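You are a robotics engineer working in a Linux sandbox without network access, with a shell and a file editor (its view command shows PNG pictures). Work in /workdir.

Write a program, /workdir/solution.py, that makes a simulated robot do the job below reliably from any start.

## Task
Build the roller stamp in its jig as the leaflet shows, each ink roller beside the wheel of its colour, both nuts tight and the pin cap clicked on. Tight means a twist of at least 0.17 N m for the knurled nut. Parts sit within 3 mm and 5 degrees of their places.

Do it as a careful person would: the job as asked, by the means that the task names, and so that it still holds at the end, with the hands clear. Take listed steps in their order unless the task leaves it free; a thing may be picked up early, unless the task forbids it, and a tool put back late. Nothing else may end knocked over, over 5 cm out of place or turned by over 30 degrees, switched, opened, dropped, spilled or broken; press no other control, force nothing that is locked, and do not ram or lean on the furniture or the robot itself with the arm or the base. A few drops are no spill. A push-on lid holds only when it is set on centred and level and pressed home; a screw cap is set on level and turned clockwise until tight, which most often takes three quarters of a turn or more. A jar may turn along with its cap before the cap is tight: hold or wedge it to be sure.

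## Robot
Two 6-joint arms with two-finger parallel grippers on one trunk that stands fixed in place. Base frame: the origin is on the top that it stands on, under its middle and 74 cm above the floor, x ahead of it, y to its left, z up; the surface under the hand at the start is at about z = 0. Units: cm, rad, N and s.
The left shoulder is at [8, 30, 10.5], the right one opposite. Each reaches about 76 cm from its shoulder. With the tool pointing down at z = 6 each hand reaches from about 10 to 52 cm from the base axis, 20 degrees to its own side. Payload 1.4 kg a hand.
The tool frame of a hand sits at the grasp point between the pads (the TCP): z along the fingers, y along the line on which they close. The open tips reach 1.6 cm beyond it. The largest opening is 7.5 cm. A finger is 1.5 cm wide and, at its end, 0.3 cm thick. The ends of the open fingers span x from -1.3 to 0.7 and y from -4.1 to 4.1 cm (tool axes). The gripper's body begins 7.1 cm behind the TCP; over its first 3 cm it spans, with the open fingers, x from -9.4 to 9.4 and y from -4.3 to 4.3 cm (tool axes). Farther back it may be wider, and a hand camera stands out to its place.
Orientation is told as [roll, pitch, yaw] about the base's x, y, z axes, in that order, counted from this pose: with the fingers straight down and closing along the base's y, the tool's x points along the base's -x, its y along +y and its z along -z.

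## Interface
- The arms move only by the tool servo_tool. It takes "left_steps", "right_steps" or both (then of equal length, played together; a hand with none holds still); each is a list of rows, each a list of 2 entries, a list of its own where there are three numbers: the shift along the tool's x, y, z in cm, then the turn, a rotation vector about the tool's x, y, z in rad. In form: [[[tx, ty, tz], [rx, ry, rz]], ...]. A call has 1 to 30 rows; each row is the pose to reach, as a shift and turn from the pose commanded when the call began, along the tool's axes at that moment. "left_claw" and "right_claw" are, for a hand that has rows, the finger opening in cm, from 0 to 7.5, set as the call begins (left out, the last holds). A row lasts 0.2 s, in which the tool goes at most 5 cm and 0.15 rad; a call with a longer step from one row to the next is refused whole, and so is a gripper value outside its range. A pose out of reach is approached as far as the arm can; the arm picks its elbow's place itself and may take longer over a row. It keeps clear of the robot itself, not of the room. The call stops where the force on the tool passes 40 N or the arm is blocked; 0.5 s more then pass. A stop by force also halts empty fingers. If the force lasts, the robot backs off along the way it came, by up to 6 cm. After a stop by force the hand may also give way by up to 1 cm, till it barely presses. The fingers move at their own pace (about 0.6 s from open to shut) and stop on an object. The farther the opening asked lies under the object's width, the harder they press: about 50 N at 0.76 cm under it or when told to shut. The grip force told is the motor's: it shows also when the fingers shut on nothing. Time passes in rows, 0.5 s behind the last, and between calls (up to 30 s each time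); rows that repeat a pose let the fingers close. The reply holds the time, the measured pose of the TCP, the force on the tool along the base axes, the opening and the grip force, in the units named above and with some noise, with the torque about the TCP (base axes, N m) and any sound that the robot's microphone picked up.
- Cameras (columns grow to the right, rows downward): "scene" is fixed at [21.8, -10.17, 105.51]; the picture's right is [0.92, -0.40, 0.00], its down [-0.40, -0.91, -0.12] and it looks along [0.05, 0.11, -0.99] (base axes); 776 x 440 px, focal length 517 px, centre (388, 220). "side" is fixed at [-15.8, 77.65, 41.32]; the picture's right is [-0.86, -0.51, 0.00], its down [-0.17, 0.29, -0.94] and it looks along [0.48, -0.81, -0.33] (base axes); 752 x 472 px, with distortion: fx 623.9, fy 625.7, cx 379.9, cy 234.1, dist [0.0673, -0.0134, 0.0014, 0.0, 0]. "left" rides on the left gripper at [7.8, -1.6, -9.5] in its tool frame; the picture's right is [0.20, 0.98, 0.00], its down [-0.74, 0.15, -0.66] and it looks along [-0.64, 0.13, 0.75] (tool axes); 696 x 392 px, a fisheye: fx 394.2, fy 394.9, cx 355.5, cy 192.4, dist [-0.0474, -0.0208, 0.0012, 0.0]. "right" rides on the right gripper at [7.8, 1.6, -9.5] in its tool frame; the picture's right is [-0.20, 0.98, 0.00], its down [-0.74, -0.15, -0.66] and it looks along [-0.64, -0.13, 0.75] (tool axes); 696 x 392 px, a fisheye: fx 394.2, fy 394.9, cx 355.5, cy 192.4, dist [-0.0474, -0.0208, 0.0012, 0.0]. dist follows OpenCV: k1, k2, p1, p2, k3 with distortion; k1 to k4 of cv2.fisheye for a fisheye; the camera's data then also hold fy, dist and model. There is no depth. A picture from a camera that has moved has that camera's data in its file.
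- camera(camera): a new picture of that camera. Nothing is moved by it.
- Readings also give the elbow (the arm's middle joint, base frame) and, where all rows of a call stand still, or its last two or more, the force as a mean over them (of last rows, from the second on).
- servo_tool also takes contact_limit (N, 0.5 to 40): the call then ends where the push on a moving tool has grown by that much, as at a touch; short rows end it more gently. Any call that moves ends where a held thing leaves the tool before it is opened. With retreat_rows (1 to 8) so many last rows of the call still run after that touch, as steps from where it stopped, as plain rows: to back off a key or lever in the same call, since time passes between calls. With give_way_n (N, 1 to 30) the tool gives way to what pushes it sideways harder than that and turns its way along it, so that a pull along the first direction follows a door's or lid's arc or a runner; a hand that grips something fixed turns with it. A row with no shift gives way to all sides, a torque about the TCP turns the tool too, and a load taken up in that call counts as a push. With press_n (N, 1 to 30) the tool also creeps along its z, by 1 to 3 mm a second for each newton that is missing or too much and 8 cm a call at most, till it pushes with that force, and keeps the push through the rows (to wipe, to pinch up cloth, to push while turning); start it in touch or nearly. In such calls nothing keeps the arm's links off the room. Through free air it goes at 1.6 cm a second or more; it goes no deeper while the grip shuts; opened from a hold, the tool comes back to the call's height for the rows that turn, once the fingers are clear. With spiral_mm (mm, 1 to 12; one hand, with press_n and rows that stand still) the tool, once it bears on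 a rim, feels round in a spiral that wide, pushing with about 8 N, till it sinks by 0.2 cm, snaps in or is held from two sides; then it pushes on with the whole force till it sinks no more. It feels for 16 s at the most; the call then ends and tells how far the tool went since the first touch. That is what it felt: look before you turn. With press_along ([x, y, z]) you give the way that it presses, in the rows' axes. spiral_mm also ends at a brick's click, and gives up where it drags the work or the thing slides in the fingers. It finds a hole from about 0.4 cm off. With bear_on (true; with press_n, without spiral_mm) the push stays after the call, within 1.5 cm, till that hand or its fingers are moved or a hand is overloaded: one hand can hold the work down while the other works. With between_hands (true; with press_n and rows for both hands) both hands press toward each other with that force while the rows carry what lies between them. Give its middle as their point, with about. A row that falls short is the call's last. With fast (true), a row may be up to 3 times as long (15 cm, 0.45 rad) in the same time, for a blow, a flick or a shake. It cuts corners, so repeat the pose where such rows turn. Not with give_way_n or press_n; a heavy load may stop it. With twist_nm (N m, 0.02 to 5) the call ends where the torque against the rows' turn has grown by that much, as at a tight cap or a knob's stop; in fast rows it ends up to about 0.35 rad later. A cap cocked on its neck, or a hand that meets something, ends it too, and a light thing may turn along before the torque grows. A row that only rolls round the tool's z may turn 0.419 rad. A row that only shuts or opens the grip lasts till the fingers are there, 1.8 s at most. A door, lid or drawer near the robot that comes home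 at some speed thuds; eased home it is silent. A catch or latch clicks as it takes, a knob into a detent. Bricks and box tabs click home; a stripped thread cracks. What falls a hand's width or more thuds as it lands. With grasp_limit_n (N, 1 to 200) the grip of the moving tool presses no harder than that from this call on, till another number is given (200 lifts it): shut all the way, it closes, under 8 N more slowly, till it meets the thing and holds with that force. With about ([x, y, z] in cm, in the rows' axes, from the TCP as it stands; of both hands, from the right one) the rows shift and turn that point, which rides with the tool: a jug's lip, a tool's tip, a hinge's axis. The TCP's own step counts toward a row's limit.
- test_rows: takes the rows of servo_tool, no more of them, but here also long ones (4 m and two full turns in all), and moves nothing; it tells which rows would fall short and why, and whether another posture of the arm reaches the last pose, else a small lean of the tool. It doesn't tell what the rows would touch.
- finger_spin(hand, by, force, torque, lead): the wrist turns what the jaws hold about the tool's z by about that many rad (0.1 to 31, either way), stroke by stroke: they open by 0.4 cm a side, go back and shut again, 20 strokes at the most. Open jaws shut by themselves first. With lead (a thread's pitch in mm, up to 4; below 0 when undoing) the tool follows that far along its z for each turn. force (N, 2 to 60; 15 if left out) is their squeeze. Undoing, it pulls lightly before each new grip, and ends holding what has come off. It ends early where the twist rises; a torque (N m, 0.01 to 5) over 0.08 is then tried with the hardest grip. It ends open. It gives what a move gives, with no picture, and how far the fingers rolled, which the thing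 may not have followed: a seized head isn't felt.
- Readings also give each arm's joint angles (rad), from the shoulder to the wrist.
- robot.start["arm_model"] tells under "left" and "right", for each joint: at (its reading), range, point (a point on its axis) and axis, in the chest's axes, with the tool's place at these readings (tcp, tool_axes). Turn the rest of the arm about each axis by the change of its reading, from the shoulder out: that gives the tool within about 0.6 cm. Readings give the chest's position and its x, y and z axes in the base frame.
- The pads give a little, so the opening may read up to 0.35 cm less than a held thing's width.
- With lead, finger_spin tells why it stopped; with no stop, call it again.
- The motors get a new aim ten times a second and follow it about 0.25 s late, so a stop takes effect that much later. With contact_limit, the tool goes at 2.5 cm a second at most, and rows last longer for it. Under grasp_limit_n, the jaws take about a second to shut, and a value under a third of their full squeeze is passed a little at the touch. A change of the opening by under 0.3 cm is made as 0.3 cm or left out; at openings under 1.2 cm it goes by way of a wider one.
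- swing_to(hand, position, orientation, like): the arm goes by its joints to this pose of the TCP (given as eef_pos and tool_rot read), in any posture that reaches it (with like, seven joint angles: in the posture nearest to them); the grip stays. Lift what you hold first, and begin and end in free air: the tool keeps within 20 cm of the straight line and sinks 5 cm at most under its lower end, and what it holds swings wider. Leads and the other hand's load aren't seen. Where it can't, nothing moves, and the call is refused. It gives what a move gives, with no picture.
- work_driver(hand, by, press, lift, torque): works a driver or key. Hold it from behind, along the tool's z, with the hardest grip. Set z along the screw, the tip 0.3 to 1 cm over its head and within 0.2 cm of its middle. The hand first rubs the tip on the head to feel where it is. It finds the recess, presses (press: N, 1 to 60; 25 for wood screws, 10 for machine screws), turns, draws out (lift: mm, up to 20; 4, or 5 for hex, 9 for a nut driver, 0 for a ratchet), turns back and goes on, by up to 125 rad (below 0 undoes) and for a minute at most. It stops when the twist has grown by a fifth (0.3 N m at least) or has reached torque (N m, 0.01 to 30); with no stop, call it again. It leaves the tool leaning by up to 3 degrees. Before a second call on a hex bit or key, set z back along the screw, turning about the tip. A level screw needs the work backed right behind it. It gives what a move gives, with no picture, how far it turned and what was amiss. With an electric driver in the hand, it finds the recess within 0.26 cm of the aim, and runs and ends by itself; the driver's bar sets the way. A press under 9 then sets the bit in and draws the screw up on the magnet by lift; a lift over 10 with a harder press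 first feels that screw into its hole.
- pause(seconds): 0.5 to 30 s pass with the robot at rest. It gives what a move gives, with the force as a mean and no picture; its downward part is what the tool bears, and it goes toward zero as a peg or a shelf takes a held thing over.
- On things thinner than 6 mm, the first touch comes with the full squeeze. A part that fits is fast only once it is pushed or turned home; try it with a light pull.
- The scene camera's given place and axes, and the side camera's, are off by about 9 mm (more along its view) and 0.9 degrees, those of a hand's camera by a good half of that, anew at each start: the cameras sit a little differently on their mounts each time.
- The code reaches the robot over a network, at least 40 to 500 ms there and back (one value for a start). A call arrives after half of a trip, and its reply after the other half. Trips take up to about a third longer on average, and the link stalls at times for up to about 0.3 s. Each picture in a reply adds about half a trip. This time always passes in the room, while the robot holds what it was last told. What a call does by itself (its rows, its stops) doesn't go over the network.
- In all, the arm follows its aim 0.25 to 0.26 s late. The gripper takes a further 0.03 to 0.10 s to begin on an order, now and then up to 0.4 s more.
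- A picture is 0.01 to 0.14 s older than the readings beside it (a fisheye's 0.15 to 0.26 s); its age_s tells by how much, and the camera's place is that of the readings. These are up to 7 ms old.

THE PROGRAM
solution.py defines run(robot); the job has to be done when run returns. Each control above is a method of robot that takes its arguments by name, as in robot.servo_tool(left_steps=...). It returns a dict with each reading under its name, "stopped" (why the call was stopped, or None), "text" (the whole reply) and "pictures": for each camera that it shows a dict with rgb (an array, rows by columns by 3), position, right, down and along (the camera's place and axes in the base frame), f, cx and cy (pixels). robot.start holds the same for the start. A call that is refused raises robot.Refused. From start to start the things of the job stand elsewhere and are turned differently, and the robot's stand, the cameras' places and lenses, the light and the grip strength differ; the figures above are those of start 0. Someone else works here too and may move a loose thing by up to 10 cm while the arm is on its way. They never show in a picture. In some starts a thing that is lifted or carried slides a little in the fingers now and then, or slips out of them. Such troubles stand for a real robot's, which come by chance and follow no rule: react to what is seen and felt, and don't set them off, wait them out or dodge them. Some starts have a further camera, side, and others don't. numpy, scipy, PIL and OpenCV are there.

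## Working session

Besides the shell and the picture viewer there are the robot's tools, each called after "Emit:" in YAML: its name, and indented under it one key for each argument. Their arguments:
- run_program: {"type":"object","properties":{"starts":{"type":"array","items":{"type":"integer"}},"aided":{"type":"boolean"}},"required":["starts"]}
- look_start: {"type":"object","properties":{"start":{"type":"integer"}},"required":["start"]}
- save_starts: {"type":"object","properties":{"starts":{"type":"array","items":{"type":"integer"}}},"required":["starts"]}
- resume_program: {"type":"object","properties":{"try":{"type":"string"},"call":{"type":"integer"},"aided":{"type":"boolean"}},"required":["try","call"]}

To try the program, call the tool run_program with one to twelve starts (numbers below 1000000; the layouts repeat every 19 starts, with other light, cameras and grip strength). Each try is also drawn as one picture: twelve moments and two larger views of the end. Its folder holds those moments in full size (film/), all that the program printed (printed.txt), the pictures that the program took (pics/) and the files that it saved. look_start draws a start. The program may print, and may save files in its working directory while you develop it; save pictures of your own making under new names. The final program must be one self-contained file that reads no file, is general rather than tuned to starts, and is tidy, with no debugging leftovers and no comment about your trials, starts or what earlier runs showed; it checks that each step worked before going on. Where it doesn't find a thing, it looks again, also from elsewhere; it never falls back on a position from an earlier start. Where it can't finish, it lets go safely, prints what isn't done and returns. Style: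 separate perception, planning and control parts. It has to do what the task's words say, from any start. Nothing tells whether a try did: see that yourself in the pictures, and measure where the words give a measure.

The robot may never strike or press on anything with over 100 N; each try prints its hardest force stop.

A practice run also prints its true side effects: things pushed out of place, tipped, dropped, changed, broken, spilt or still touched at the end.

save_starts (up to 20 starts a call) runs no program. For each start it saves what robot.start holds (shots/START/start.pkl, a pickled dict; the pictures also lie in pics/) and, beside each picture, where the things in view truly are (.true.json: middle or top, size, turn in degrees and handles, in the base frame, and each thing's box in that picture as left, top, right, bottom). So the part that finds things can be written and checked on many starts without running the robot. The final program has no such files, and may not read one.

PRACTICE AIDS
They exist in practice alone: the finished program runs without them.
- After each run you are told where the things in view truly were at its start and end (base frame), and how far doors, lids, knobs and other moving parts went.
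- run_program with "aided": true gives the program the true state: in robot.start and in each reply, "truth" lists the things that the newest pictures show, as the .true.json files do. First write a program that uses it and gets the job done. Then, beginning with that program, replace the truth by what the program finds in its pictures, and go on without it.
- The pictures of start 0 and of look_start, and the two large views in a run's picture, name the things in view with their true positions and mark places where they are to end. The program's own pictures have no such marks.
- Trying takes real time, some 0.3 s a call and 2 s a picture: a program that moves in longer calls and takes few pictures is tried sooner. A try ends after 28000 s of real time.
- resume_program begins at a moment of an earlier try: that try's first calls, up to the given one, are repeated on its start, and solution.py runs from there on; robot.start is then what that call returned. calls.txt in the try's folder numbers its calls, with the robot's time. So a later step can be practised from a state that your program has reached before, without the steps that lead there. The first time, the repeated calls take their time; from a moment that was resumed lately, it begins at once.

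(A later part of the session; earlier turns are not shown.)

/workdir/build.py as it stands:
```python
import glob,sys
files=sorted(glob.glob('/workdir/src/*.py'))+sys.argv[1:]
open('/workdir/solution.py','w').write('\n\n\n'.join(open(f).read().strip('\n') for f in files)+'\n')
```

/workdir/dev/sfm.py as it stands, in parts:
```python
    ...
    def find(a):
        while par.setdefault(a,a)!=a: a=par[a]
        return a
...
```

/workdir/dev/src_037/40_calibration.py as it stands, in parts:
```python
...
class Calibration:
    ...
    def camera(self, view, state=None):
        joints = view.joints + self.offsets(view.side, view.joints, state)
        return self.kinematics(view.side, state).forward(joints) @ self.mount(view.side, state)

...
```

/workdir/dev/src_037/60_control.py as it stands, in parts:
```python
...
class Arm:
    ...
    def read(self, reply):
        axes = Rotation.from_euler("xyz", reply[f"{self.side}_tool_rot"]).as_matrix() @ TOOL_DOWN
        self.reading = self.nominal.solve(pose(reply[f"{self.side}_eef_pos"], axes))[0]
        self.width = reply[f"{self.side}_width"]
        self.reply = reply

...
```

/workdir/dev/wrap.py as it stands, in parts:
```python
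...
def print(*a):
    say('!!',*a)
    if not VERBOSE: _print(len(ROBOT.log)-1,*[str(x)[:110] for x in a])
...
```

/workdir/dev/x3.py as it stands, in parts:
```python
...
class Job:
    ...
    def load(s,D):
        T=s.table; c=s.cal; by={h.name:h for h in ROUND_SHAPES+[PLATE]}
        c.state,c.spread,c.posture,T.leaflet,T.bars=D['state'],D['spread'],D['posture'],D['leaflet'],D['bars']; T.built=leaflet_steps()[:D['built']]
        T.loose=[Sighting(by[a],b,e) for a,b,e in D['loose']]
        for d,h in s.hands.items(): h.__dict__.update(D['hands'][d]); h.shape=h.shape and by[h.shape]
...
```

```bash
cd /workdir; cat src/65_hand.py
```

```text
# ======================================================================================
# Control: what a hand does with the parts
# ======================================================================================

class Hand(Arm):
    """An arm that knows the table: it travels round things, lands exactly and measures what it sees."""

    STIFFNESS = np.array([60.0, 60.0, 60.0, 40.0, 10.0, 10.0])
    FULL_GRIP, FIRM_GRIP, LIGHT_GRIP = 200, 42, 10
    SNUG, TIGHT = 0.12, 0.27

    # Where to aim beside a rod, in turn, while a part doesn't go on: x, y and (for the plate) yaw.
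    SEARCH = ((0, 0, 0), (0, 0, 0), (-0.13, 0, 0), (0.13, 0, 0), (0, 0.13, 0.012), (0, -0.13, -0.012),
              (-0.3, 0, 0), (0.3, 0, 0), (-0.15, 0.26, 0), (-0.15, -0.26, 0), (0.15, 0.26, 0), (0.15, -0.26, 0))

    def __init__(self, robot, side, table):
        super().__init__(robot, side, table.calibration)
        self.table = table
        self.mount_views = 0
        self.shape = self.held = self.origin = None
        self.way_out = None
        self.on_rod = False
        self.torques = []

    # ---- Moving ----

    def joints_for(self, tool):
        return self.kinematics.solve(tool)[0]

    def travel(self, joints, width=None):
        spheres = hand_spheres(self.side, round(max(self.width, width or 0.0), 1))
        if self.shape:
            spheres = np.vstack([spheres, load_spheres(self.shape, self.held)])
        self.follow(route(self.kinematics, self.joints, joints, spheres, self.table.obstacles(self.side)), width, rest=0)

    def fold(self):
        """Goes to the parking place without knowing the table: up, in, and round at that height."""
        lifted = self.joints + [0, -0.35, 0, 0, 0, 0]
        corners = [self.joints, lifted, np.r_[lifted[0], PARKED[1:]], PARKED]
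        self.follow(joint_path(corners))
        self.anchor()

    def park(self):
        if np.abs(self.joints - PARKED).max() > 0.1:
            self.travel(PARKED)
            self.anchor()

    def slide(self, tool, pace=0.8, rest=1):
        """Goes straight to a pose, by `pace` cm a row."""
        shift = (self.tool - tool)[:3, 3]
        shares = np.linspace(1, 0, int(np.linalg.norm(shift) / pace) + 2)[1:]
        self.follow(self.joints_for(np.array([shifted(tool, shift * share) for share in shares])), rest=rest)

    def land(self, tool, width=None, slant=0.0):
        """Comes down to a pose with every joint already moving the way that it goes on from there."""
        joints = self.joints_for(tool)
        onward = joints - self.joints_for(raised(tool, 0.8, slant))
        way = np.where(np.abs(onward) > 0.002, np.sign(onward), 1.0)
        start = joints - way * np.maximum(np.abs(onward), 0.012)
        if np.abs(start - self.joints).max() > 0.06:
            self.travel(start, width)
        else:
            self.follow([start], width, rest=0)
        self.follow(np.linspace(start, joints, 3)[1:])
        if np.linalg.norm((self.tool - tool)[:3, 3]) > 1.2:
            raise Mishap(f"something holds up the {self.side} hand")
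        self.command = self.command + 0.6 * np.clip(self.joints - joints, -0.01, 0.01)

    def rise(self):
        """Goes back up from between the things that it has reached into."""
        way_out, self.way_out = self.way_out, None
        if way_out is not None:
            self.slide(way_out, 1.2, rest=0)

    # ---- Looking ----

    def look(self):
        view = super().look()
        if self.mount_views < 4 and self.shape is None and self.way_out is None:
            self.mount_views += self.calibration.learn_mount(view)
        return view

    def own_solids(self, view):
        """The fingers, and what they hold, in the base frame as a picture of this hand has them."""
        solids = finger_solids(self.width) + (moved(self.shape.solids, self.held) if self.shape else [])
        return moved(solids, view.pose @ inverse(self.calibration.mount(self.side)), False)

    def beside_jig(self, view):
        """What may hide the jig or show behind it, in the camera's axes."""
        return moved(self.own_solids(view) + self.table.fixtures() + self.table.hulls(), inverse(view.pose))

    def measure_jig(self, view, step=None):
        """Whether the stamp shows as it should; with a step, the height of that part is measured too."""
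        return self.calibration.learn_jig(view, self.table.stamp(step), self.beside_jig(view), step)

    def measure_part(self, view, part):
        """The part in its exact place; None if its outline doesn't show where it's expected."""
        around = self.own_solids(view) + self.table.structures() + self.table.hulls([part])
        exact = self.calibration.learn_part(view, part, moved(around, inverse(view.pose)))
        if exact is None:
            return None
        self.table.replace(part, part := part._replace(pose=exact))
        return part

    def measure_load(self, view):
        """Finds how the load sits in the fingers, and that it still does."""
        if not self.holds():
            raise Mishap(f"the {self.shape.name} is not in the fingers")
        mount = self.calibration.mount(self.side)
        around = moved(self.table.structures() + self.table.hulls(), inverse(view.pose))
        held, support = fit_load(view, self.shape, self.held, mount, moved(finger_solids(self.width), inverse(mount)) + around)
        if support < 0.3:
            raise Mishap(f"the {self.shape.name} does not sit in the fingers as it should")
        self.held = held

    def holds(self):
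        return self.shape is not None and -0.45 < self.width - 2 * self.shape.radius < 0.25

    def judge(self, view, step):
        """Whether a picture shows the step's part on its rod; None if it can't tell."""
        solids = moved(step.shape.mounted, self.calibration.frame() @ pose((0, step.y, step.rest)))
        gain = presence(view, solids, self.own_solids(view) + self.table.structures() + self.table.hulls())
        return None if gain is None or abs(gain) < 0.1 else bool(gain > 0)

    # ---- Taking parts and setting them down ----

    def confirm(self, part):
        """The part as a close look finds it."""
        view = self.look()
        self.table.survey(view, self.own_solids(view))
        near = [other for other in self.table.parts(part.shape) if apart(other.pose, part.pose) < 2.0]
        exact = self.measure_part(view, max(near, key=self.table.credit, default=part))
        if exact is None:
            self.table.doubted.append(part)
            raise Mishap(f"the {part.shape.name} is not where it was seen")
        return exact

    def squeeze(self, shape, force):
        """Closes on a part. The fingers aren't told to shut, as they would flick away a part that slips."""
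        self.grip(2 * shape.radius - 0.8, grasp_limit_n=force)

    def take(self, pick):
        shape, clear, tried = pick.part.shape, headroom(pick.part.shape), list(self.table.tried)
        self.table.tried.append(pick)
        self.land(plan_first_look(self.kinematics, pick, self.table.obstacles(self.side)), pick.opening, pick.slant)
        part = self.confirm(pick.part)
        picks = plan_picks(self.kinematics, self.side, pick.tilt, part, self.table.obstacles(self.side, [part]), tried)
        if not picks:
            raise Mishap(f"there is no room to take the {shape.name}")
        self.table.tried[-1] = pick = min(picks, key=lambda other: other.cost + 5 * abs(wrap(other.yaw - pick.yaw)))
        self.land(raised(grasp(part, pick.tilt, pick.yaw), clear + 0.6, pick.slant), pick.opening, pick.slant)
        part = self.measure_part(self.look(), part) or part
        tool = grasp(part, pick.tilt, pick.yaw)
        if apart(over := raised(tool, clear + 0.6, pick.slant), self.tool) > 0.08:
            self.land(over, slant=pick.slant)
        self.way_out = raised(tool, clear + 1.4, pick.slant)
        self.slide(tool, 0.5, rest=2)
        short = (self.tool - tool)[2, 3]
        bearing = self.reply[f"{self.side}_mean force"][2] > 4.5
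        if short > (0.4 if bearing else 0.9):
            raise Mishap(f"the fingers met something beside the {shape.name}")
        if short > 0.12 and not bearing:
            self.send([self.aim(self.joints_for(shifted(tool, -UP * 0.6 * short)), self.way)] * 2)
        for force in (self.LIGHT_GRIP, 22, self.FULL_GRIP):
            self.squeeze(shape, force)
        self.shape, self.held = shape, inverse(self.tool) @ part.pose
        self.held[1, 3] = 0.0
        if not self.holds():
            self.release()
            raise Mishap(f"the fingers did not close on the {shape.name}")
        self.table.replace(part)
        self.table.taken += 1
        self.origin = pick._replace(part=part)
        self.slide(raised(tool, 3.0, pick.slant), 1.0)
        self.way_out, meant = None, self.held
        self.measure_load(self.look())
        if np.linalg.norm(((inverse(self.held) - inverse(meant)) @ [*TIP, 1])[:2]) > 0.55:
            raise Mishap(f"the {shape.name} has slid to the fingers' edge")

    def release(self):
        self.grip(2 * self.shape.radius + 0.8)
        self.shape, self.on_rod = None, False

    def set_down(self, way):
        """Stands the load on the table, as the reverse of a pick."""
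        axes = grasp(way.part, way.tilt, way.yaw)[:3, :3] @ self.held[:3, :3]
        tool = flat_pose(*way.part.pose[:2, 3], heading(axes), way.part.pose[2, 3]) @ inverse(self.held)
        self.land(raised(tool, 3.0, way.slant), slant=way.slant)
        self.way_out = raised(tool, headroom(self.shape) + 1.5, way.slant)
        self.slide(tool, 0.5, rest=2)
        self.release()
        self.table.loose.append(way.part)
        self.rise()

    def withdraw(self):
        """Lets go of what it holds where that is safe, and parks."""
        if self.holds() and not self.on_rod:
            self.rise()
            self.set_down(self.origin)
        if self.shape or self.width < 1.0 or self.reply[f"{self.side}_grip_force"] > 2.0:
            self.grip(max(self.width + 0.8, 3.0))
        self.shape, self.on_rod = None, False
        self.rise()
        self.park()

    # ---- Working at the rods ----

    def over(self, step, yaw, height, beside=(0, 0, 0), held=None):
        """The tool's pose for a part at a height on its rod."""
        x, y, turn = beside
        return self.calibration.frame() @ flat_pose(x, step.y + y, yaw + turn, height) @ inverse(self.held if held is None else held)

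    def load_offset(self, step):
        """Where the load is, from the top of its rod."""
        return apply(inverse(self.calibration.frame()), (self.tool @ self.held)[:3, 3]) - [0, step.y, step.top]

    def choose_place(self, step):
        places = plan_places(self.kinematics, self.side, inverse(self.held), step, self.calibration.frame(),
                             self.table.obstacles(self.side))
        if not places:
            raise Mishap(f"the {step.shape.name} can't be brought to its rod in this grasp")
        return places[0]

    def hover(self, step, place, beside):
        """Brings the load just over its rod, as exactly as the camera tells."""
        for aside in (beside, (-0.7, 0.7, 0), (-0.7, -0.7, 0)):
            self.land(self.over(step, place.yaw, step.top + 1.0 + 0.2 * step.shape.height, aside))
            view = self.look()
            self.measure_load(view)
            if self.measure_jig(view):
                break
        else:
            raise Mishap("the stamp does not show as it should")
        for _ in range(3):
            self.land(self.over(step, place.yaw, step.top + 0.4, beside))
            if np.linalg.norm(self.load_offset(step)[:2] - beside[:2]) < 0.07:
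                break

    def thread(self, step):
        """Brings the load onto its rod, and returns the way that it's placed."""
        place = self.choose_place(step)
        depth = 0.3 if step.shape is NUT else min(1.2, step.top - step.seat + 0.1)
        for beside in self.SEARCH:
            self.hover(step, place, beside)
            self.way_out = self.over(step, place.yaw, step.top + 1.5)
            self.slide(self.over(step, place.yaw, step.top - depth, beside), 0.3, rest=2)
            self.calibration.expect_frame_moved()
            if step.shape is NUT or self.load_offset(step)[2] < -0.5 * depth:
                self.on_rod = True
                return place
            self.rise()
        raise Mishap(f"the {step.shape.name} does not go onto its rod")

    def mount(self, step):
        """Puts the load on its rod and lets go; tells whether a picture shows it there (None: unsure)."""
        place = self.thread(step)
        if step.shape is NUT:
            self.pinch(NUT, self.LIGHT_GRIP)
            self.turn(step, (place.yaw, place.yaw - place.sweep), step.top - 0.3)
            place = place._replace(yaw=place.yaw - place.sweep)
        elif step.shape is not CAP:
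            self.slide(self.over(step, place.yaw, place.release + 0.05), 0.7, rest=2)
        self.way_out = self.over(step, place.yaw, step.top + 1.5)
        self.release()
        self.slide(shifted(self.tool, UP * 1.5), 1.0)
        view = self.look()
        self.measure_jig(view, step)
        self.rise()
        return self.judge(view, step)

    def turn(self, step, corners, height=None, rest=1):
        """Swings the tool round a rod, from yaw to yaw."""
        yaws = joint_path(np.array(corners)[:, None], 0.12)[:, 0]
        self.follow(self.joints_for(np.array([self.over(step, yaw, height or step.seat) for yaw in yaws])), rest=rest)

    def straddle(self, step, tilt, margin):
        """Brings the open fingers round a part that is on its rod."""
        self.held = inverse(shifted(hold(step.shape, tilt, 0.0), UP * 0.08))
        place = self.choose_place(step)
        self.land(self.over(step, place.yaw, step.top + 1.5), 2 * (step.shape.radius + margin))
        if not self.measure_jig(self.look(), step):
            raise Mishap("the stamp does not show as it should")
        self.land(self.over(step, place.yaw, step.top + 1.2))
        self.way_out = self.over(step, place.yaw, step.top + 1.5)
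        self.slide(self.over(step, place.yaw, step.seat), 0.5)
        return place

    def nudge(self, step, yaw, by):
        """Turns clockwise by a little and returns the twist against that (N m): what the last joint feels
        beyond what it usually does."""
        self.turn(step, (yaw, yaw - by), rest=2)
        along = self.tool[:3, 2]
        self.torques.append(along @ self.reply[f"{self.side}_torque"] / along[2])
        return self.torques[-1] - np.percentile(self.torques, 40)

    def pinch(self, shape, force):
        """Grips a part on its rod."""
        self.squeeze(shape, force)
        if abs(self.width - 2 * shape.radius) > 0.45:
            raise Mishap(f"the {shape.name} is not on its rod")

    def wrench(self, step, yaw, end):
        """One stroke with a firm grip; returns the yaw reached and whether the nut is tight. A seated nut creeps
        out of pads that slip round it, so the steps are short and the grip is renewed while the nut resists."""
        self.pinch(NUT, self.FIRM_GRIP)
        twist, strained = 0.0, 0
        while twist < self.SNUG and yaw > end + 0.4:
            yaw, twist = yaw - 0.14, self.nudge(step, yaw, 0.14)
        while (strained or twist >= self.SNUG) and twist < self.TIGHT and yaw > end + 0.05:
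            if (strained := strained + 1) % 5 == 0:
                self.grip(2 * NUT.radius + 0.8)
                self.pinch(NUT, self.FIRM_GRIP)
            yaw, twist = yaw - 0.05, self.nudge(step, yaw, 0.05)
        return yaw, twist >= self.TIGHT

    def tighten(self, step, tilt):
        """Runs a nut down stroke by stroke; while it's far from its seat with a light grip, which also rights it."""
        place = self.straddle(step, tilt, 0.9)
        start, end, opening = place.yaw - 0.08, place.yaw - place.sweep, 2 * NUT.radius + 1.2
        loose = (self.calibration.part_height() - step.seat - 0.27) * 2 * np.pi / THREAD_PITCH
        level, turned, self.torques = self.over(step, start, step.seat)[2, 3], 0.0, []
        for k in range(4):
            self.nudge(step, place.yaw - 0.02 * k, 0.02)
        while True:
            if turned + start - end < loose:
                self.pinch(NUT, self.LIGHT_GRIP)
                self.turn(step, (start, yaw := end))
            else:
                yaw, tight = self.wrench(step, start, end)
                if tight:
                    break
            if (turned := turned + start - yaw) > 50:
                raise Mishap("the nut does not get tight")
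            self.grip(opening)
            self.turn(step, (yaw, place.yaw, start))
            self.held = self.held @ pose(UP * 0.5 * min(self.tool[2, 3] - level + 0.05, 0.0))
        self.send([self.reading] * 2)
        self.grip(opening)
        self.way_out = shifted(self.tool, UP * 2.2)
        self.rise()
        self.calibration.expect_frame_moved()
        if self.measure_jig(self.look(), step) and self.calibration.part_height() > step.seat + 0.42:
            raise Mishap("the nut has stuck above the side plate")

    def click(self, step, tilt):
        """Pushes the cap straight down, harder and harder, until it's heard to snap."""
        self.straddle(step, tilt, 0.4)
        self.pinch(CAP, self.FULL_GRIP)
        base, heard = self.command, ""
        lever = jacobian(lambda joints: (self.kinematics.forward(joints) @ self.held)[2, 3] / 100, self.joints)
        for force in range(6, 34, 3):
            pushing = base - lever * force / self.STIFFNESS
            self.send([*np.linspace(self.command, pushing, 3)[1:], pushing, pushing])
            heard = self.reply.get("heard") or ""
            if "snap" in heard:
                break
        self.send(np.linspace(self.command, base, 6)[1:])
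        self.grip(2 * CAP.radius + 0.8)
        self.rise()
        if "snap" not in heard:
            raise Mishap("the pin cap does not click on")
```

```bash
cd /workdir; ls shots | head -30; f=$(ls shots/0/pics/*.true.json | head -1); python - <<E
import json,pickle
d=json.load(open("$f"))
print(type(d), list(d.keys())[:30] if isinstance(d,dict) else len(d))
s=json.dumps(d); print(s[:1500])
import re
i=s.find('nut'); print(s[i-100:i+500])
E
grep -l "truth" -r runs/*/printed.txt | head; ls runs | head -40
```

```text
0
1
10
11
12
13
14
15
16
17
18
2
3
4
5
6
7
8
9
<class 'dict'> ['time_s', 'things']
{"time_s": 0.0, "things": [{"name": "red picture wheel", "centre": [20.2, 6.6, 0.6], "size": [4.9, 4.9, 1.2], "yaw": -93.0, "tilt": 0, "foot_top_z": [0.0, 1.2]}, {"name": "red ink roller", "centre": [26.5, -9.9, 1.0], "size": [2.4, 2.4, 1.9], "yaw": 63.0, "tilt": 0, "foot_top_z": [0.0, 1.9]}, {"name": "yellow picture wheel", "centre": [42.7, 22.1, 0.6], "size": [4.9, 4.9, 1.2], "yaw": -14.0, "tilt": 0, "foot_top_z": [0.0, 1.2], "box": [203, 47, 288, 128]}, {"name": "spacer ring", "centre": [15.7, -0.8, 0.4], "size": [2.2, 1.9, 0.7], "yaw": -148.0, "tilt": 0, "foot_top_z": [0.0, 0.7]}, {"name": "yellow ink roller", "centre": [28.9, -21.0, 1.0], "size": [2.4, 2.4, 1.9], "yaw": -112.0, "tilt": 0, "foot_top_z": [0.0, 1.9]}, {"name": "green picture wheel", "centre": [19.3, 23.1, 0.6], "size": [4.9, 4.9, 1.2], "yaw": 49.0, "tilt": 0, "foot_top_z": [0.0, 1.2]}, {"name": "spacer ring", "centre": [46.8, 5.1, 0.4], "size": [2.2, 1.9, 0.7], "yaw": -144.0, "tilt": 0, "foot_top_z": [0.0, 0.7], "box": [49, 122, 71, 143]}, {"name": "green ink roller", "centre": [47.3, -14.5, 1.0], "size": [2.4, 2.4, 1.9], "yaw": -88.0, "tilt": 0, "foot_top_z": [0.0, 1.9], "box": [-42, 118, -25, 147]},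 {"name": "blue picture wheel", "centre": [38.2, 34.7, 0.6], "size": [4.9, 4.9, 1.2], "yaw": -85.0, "tilt": 0, "foot_top_z": [0.0, 1.2], "box": [427, -4, 522, 89]}, {"name": "spacer ring", "centre": [47.1, 15.7, 0.4], "size": [2.2, 1.9, 0.7], "yaw": 2.0, "tilt": 0, "foot_top_z": [0.0, 0.7], "box": [148, 124, 17

runs/003_start15/printed.txt
runs/004_start15/printed.txt
002_start15
003_start15
004_start15
005_start15
005_start4
006_start15
007_start15
007_start4
008_start15
009_start15
010_start0
010_start1
010_start15
010_start2
011_start15
012_start15
013_start15
014_start15
015_start0
015_start18
016_start0
016_start1
016_start10
016_start11
016_start13
016_start14
016_start18
016_start2
016_start3
016_start5
016_start6
016_start8
017_start8
018_start8
019_start8
020_start3
021_start3
022_start3
023_start3
024_start3
```

```bash
cd /workdir; grep "truth" runs/003_start15/printed.txt | head -5 | cut -c1-600; python - <<E
import json,glob
for f in glob.glob('shots/0/pics/*.true.json'):
    d=json.load(open(f)); print(f,len(d['things']))
    for t in d['things']:
        if 'nut' in t['name'] or 'jig' in t['name']: print(t)
E
python - <<E
import pickle,glob
for f in sorted(glob.glob('/workdir/runs/*/log.pkl'))[:40]:
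    try:
        log=pickle.load(open(f,'rb'))
        if isinstance(log,tuple): log=log[0]
        r=log[0][2]
        if 'truth' in r: print(f,type(r['truth']),str(r['truth'])[:300]); 
    except Exception as e: print(f,e)
E
```

```text
chest axes: [[1.0, 0.0, 0.0], [0.0, 1.0, 0.0], [0.0, 0.0, 1.0]] ['stopped', 'text', 'clock', 'left_eef_pos', 'left_tool_rot', 'left_force', 'left_torque', 'left_width', 'left_grip_force', 'left_joint angles', 'left_elbow', 'left hand out of reach, approached as far as the arm can', 'right_eef_pos', 'right_tool_rot', 'right_force', 'right_torque', 'right_width', 'right_grip_force', 'right_joint angles', 'right_elbow', "left joints allow a turn about the tool's z of", 'chest position', 'chest axes', 'truth', 'pictures'] dict_keys([]) 0.8616993427276611
shots/0/pics/000_side.true.json 16
shots/0/pics/000_scene.true.json 16
shots/0/pics/000_right.true.json 16
shots/0/pics/000_left.true.json 16
/workdir/runs/004_start15/log.pkl 2
/workdir/runs/005_start15/log.pkl 2
/workdir/runs/005_start4/log.pkl 2
/workdir/runs/006_start15/log.pkl 2
```

```bash
cd /workdir; python - <<E
import json,glob
for f in glob.glob('shots/0/pics/*.true.json')+glob.glob('shots/5/pics/*.true.json'):
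    d=json.load(open(f)); print(f,[(t['name'][:14],'box' in t) for t in d['things']])
E
ls runs/037_start22; cat runs/037_start22/printed.txt | cut -c1-300 | head -60
```

```text
shots/0/pics/000_side.true.json [('red picture wh', False), ('red ink roller', True), ('yellow picture', True), ('spacer ring', True), ('yellow ink rol', True), ('green picture ', True), ('spacer ring', False), ('green ink roll', True), ('blue picture w', True), ('spacer ring', True), ('blue ink rolle', True), ('purple picture', True), ('spacer ring', True), ('purple ink rol', True), ('wooden grip', False), ('side plate', True)]
shots/0/pics/000_scene.true.json [('red picture wh', True), ('red ink roller', True), ('yellow picture', True), ('spacer ring', True), ('yellow ink rol', True), ('green picture ', True), ('spacer ring', True), ('green ink roll', True), ('blue picture w', True), ('spacer ring', True), ('blue ink rolle', True), ('purple picture', True), ('spacer ring', True), ('purple ink rol', True), ('wooden grip', True), ('side plate', True)]
shots/0/pics/000_right.true.json [('red picture wh', False), ('red ink roller', True), ('yellow picture', False), ('spacer ring', False), ('yellow ink rol', True), ('green picture ', False), ('spacer ring', True), ('green ink roll', True), ('blue picture w', False), ('spacer ring', False), ('blue ink rolle', False), ('purple picture', False), ('spacer ring', False), ('purple ink rol', True), ('wooden grip', True), ('side plate', True)]
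shots/0/pics/000_left.true.json [('red picture wh', False), ('red ink roller', False), ('yellow picture', True), ('spacer ring', False), ('yellow ink rol', False), ('green picture ', False), ('spacer ring', True), ('green ink roll', True), ('blue picture w', True), ('spacer ring', True), ('blue ink rolle', False), ('purple picture', True), ('spacer ring', False), ('purple ink rol', False), ('wooden grip', True), ('side plate', True)]
shots/5/pics/000_side.true.json [('red picture wh', True), ('red ink roller', True), ('yellow picture', False), ('spacer ring', True), ('yellow ink rol', True), ('green picture ', False), ('spacer ring', True), ('green ink roll', True), ('blue picture w', True), ('spacer ring', True), ('blue ink rolle', True), ('purple picture', True), ('spacer ring', True), ('purple ink rol', True), ('wooden grip', True), ('side plate', True)]
shots/5/pics/000_scene.true.json [('red picture wh', True), ('red ink roller', True), ('yellow picture', True), ('spacer ring', True), ('yellow ink rol', True), ('green picture ', True), ('spacer ring', True), ('green ink roll', True), ('blue picture w', True), ('spacer ring', True), ('blue ink rolle', True), ('purple picture', True), ('spacer ring', True), ('purple ink rol', True), ('wooden grip', True), ('side plate', True)]
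shots/5/pics/000_right.true.json [('red picture wh', False), ('red ink roller', False), ('yellow picture', False), ('spacer ring', False), ('yellow ink rol', True), ('green picture ', False), ('spacer ring', False), ('green ink roll', True), ('blue picture w', False), ('spacer ring', True), ('blue ink rolle', False), ('purple picture', False), ('spacer ring', True), ('purple ink rol', True), ('wooden grip', True), ('side plate', True)]
shots/5/pics/000_left.true.json [('red picture wh', True), ('red ink roller', False), ('yellow picture', True), ('spacer ring', True), ('yellow ink rol', True), ('green picture ', False), ('spacer ring', True), ('green ink roll', False), ('blue picture w', True), ('spacer ring', False), ('blue ink rolle', False), ('purple picture', True), ('spacer ring', False), ('purple ink rol', False), ('wooden grip', False), ('side plate', True)]
calls.txt
film
film.png
lines.txt
log.pkl
pics
printed.txt
solution.py
218 mounting the blue wheel: the blue wheel is not where it was seen
958 The stamp is built.
```

```bash
cd /workdir; cat > solution.py <<'E'
def run(robot):
    t=robot.start.get('truth'); print(type(t), str(t)[:200], len(t))
    for c in ('left','scene'):
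        r=robot.camera(camera=c); t=r.get('truth'); print(type(t), len(t), [x['name'][:10] if isinstance(x,dict) else x for x in t])
    r=robot.pause(seconds=0.5); t=r.get('truth'); print(type(t), len(t or []))
E
```

```text
(no output)
```

Emit:
run_program:
  starts: [2]
  aided: true

```text
start 2: the program ran to its end; ended at 1 s after 3 calls; force stops 0; side effects: none; picture: runs/038_start2/film.png
truly, at the start (base frame, cm): red picture wheel middle [24.4, 12.1, 0.6], turned 25.0 degrees; red ink roller middle [27.0, -14.6, 1.0], turned 20.0 degrees; yellow picture wheel middle [36.8, 21.6, 0.6], turned -78.0 degrees; spacer ring middle [43.7, 29.6, 0.4], turned 153.0 degrees; yellow ink roller middle [29.6, -21.0, 1.0], turned 149.0 degrees; green picture wheel middle [15.3, 19.8, 0.6], turned -85.0 degrees; spacer ring middle [30.7, 20.3, 0.4], turned 70.0 degrees; green ink roller middle [37.5, -18.8, 1.0], turned 37.0 degrees; blue picture wheel middle [36.5, 30.1, 0.6], turned -106.0 degrees; spacer ring middle [10.8, 11.7, 0.4], turned 176.0 degrees; blue ink roller middle [15.6, -3.5, 1.0], turned 138.0 degrees; purple picture wheel middle [29.2, 36.0, 0.6], turned 176.0 degrees; spacer ring middle [23.3, 0.3, 0.4], turned 156.0 degrees; purple ink roller middle [36.1, -13.0, 1.0], turned -61.0 degrees; wooden grip middle [43.1, -18.3, 4.8], turned 177.0 degrees; side plate middle [44.0, 7.0, 1.3], turned -90.0 degrees
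truly, at the end (base frame, cm): red picture wheel middle [24.4, 12.1, 0.6], turned 25.0 degrees; red ink roller middle [27.0, -14.6, 1.0], turned 20.0 degrees; yellow picture wheel middle [36.8, 21.6, 0.6], turned -78.0 degrees; spacer ring middle [43.7, 29.6, 0.4], turned 153.0 degrees; yellow ink roller middle [29.6, -21.0, 1.0], turned 149.0 degrees; green picture wheel middle [15.3, 19.8, 0.6], turned -85.0 degrees; spacer ring middle [30.7, 20.3, 0.4], turned 70.0 degrees; green ink roller middle [37.5, -18.8, 1.0], turned 37.0 degrees; blue picture wheel middle [36.5, 30.1, 0.6], turned -106.0 degrees; spacer ring middle [10.8, 11.7, 0.4], turned 176.0 degrees; blue ink roller middle [15.6, -3.5, 1.0], turned 138.0 degrees; purple picture wheel middle [29.2, 36.0, 0.6], turned 176.0 degrees; spacer ring middle [23.3, 0.3, 0.4], turned 156.0 degrees; purple ink roller middle [36.1, -13.0, 1.0], turned -61.0 degrees; wooden grip middle [43.1, -18.3, 4.8], turned 177.0 degrees; side plate middle [44.0, 7.0, 1.3], turned -90.0 degrees
<class 'list'> [{'name': 'red picture wheel', 'centre': [24.4, 12.1, 0.6], 'size': [4.9, 4.9, 1.2], 'yaw': 25.0, 'tilt': 0, 'foot_top_z': [0.0, 1.2]}, {'name': 'red ink roller', 'centre': [27.0, -14.6, 1.0], 'size': 16
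<class 'list'> 16 ['red pictur', 'red ink ro', 'yellow pic', 'spacer rin', 'yellow ink', 'green pict', 'spacer rin', 'green ink ', 'blue pictu', 'spacer rin', 'blue ink r', 'purple pic', 'spacer rin', 'purple ink', 'wooden gri', 'side plate']
<class 'list'> 16 ['red pictur', 'red ink ro', 'yellow pic', 'spacer rin', 'yellow ink', 'green pict', 'spacer rin', 'green ink ', 'blue pictu', 'spacer rin', 'blue ink r', 'purple pic', 'spacer rin', 'purple ink', 'wooden gri', 'side plate']
<class 'list'> 16
```

```bash
cd /workdir; python build.py dev/wrap.py dev/e_nut.py; python -c "import ast;ast.parse(open('solution.py').read())"
```

```text
(no output)
```

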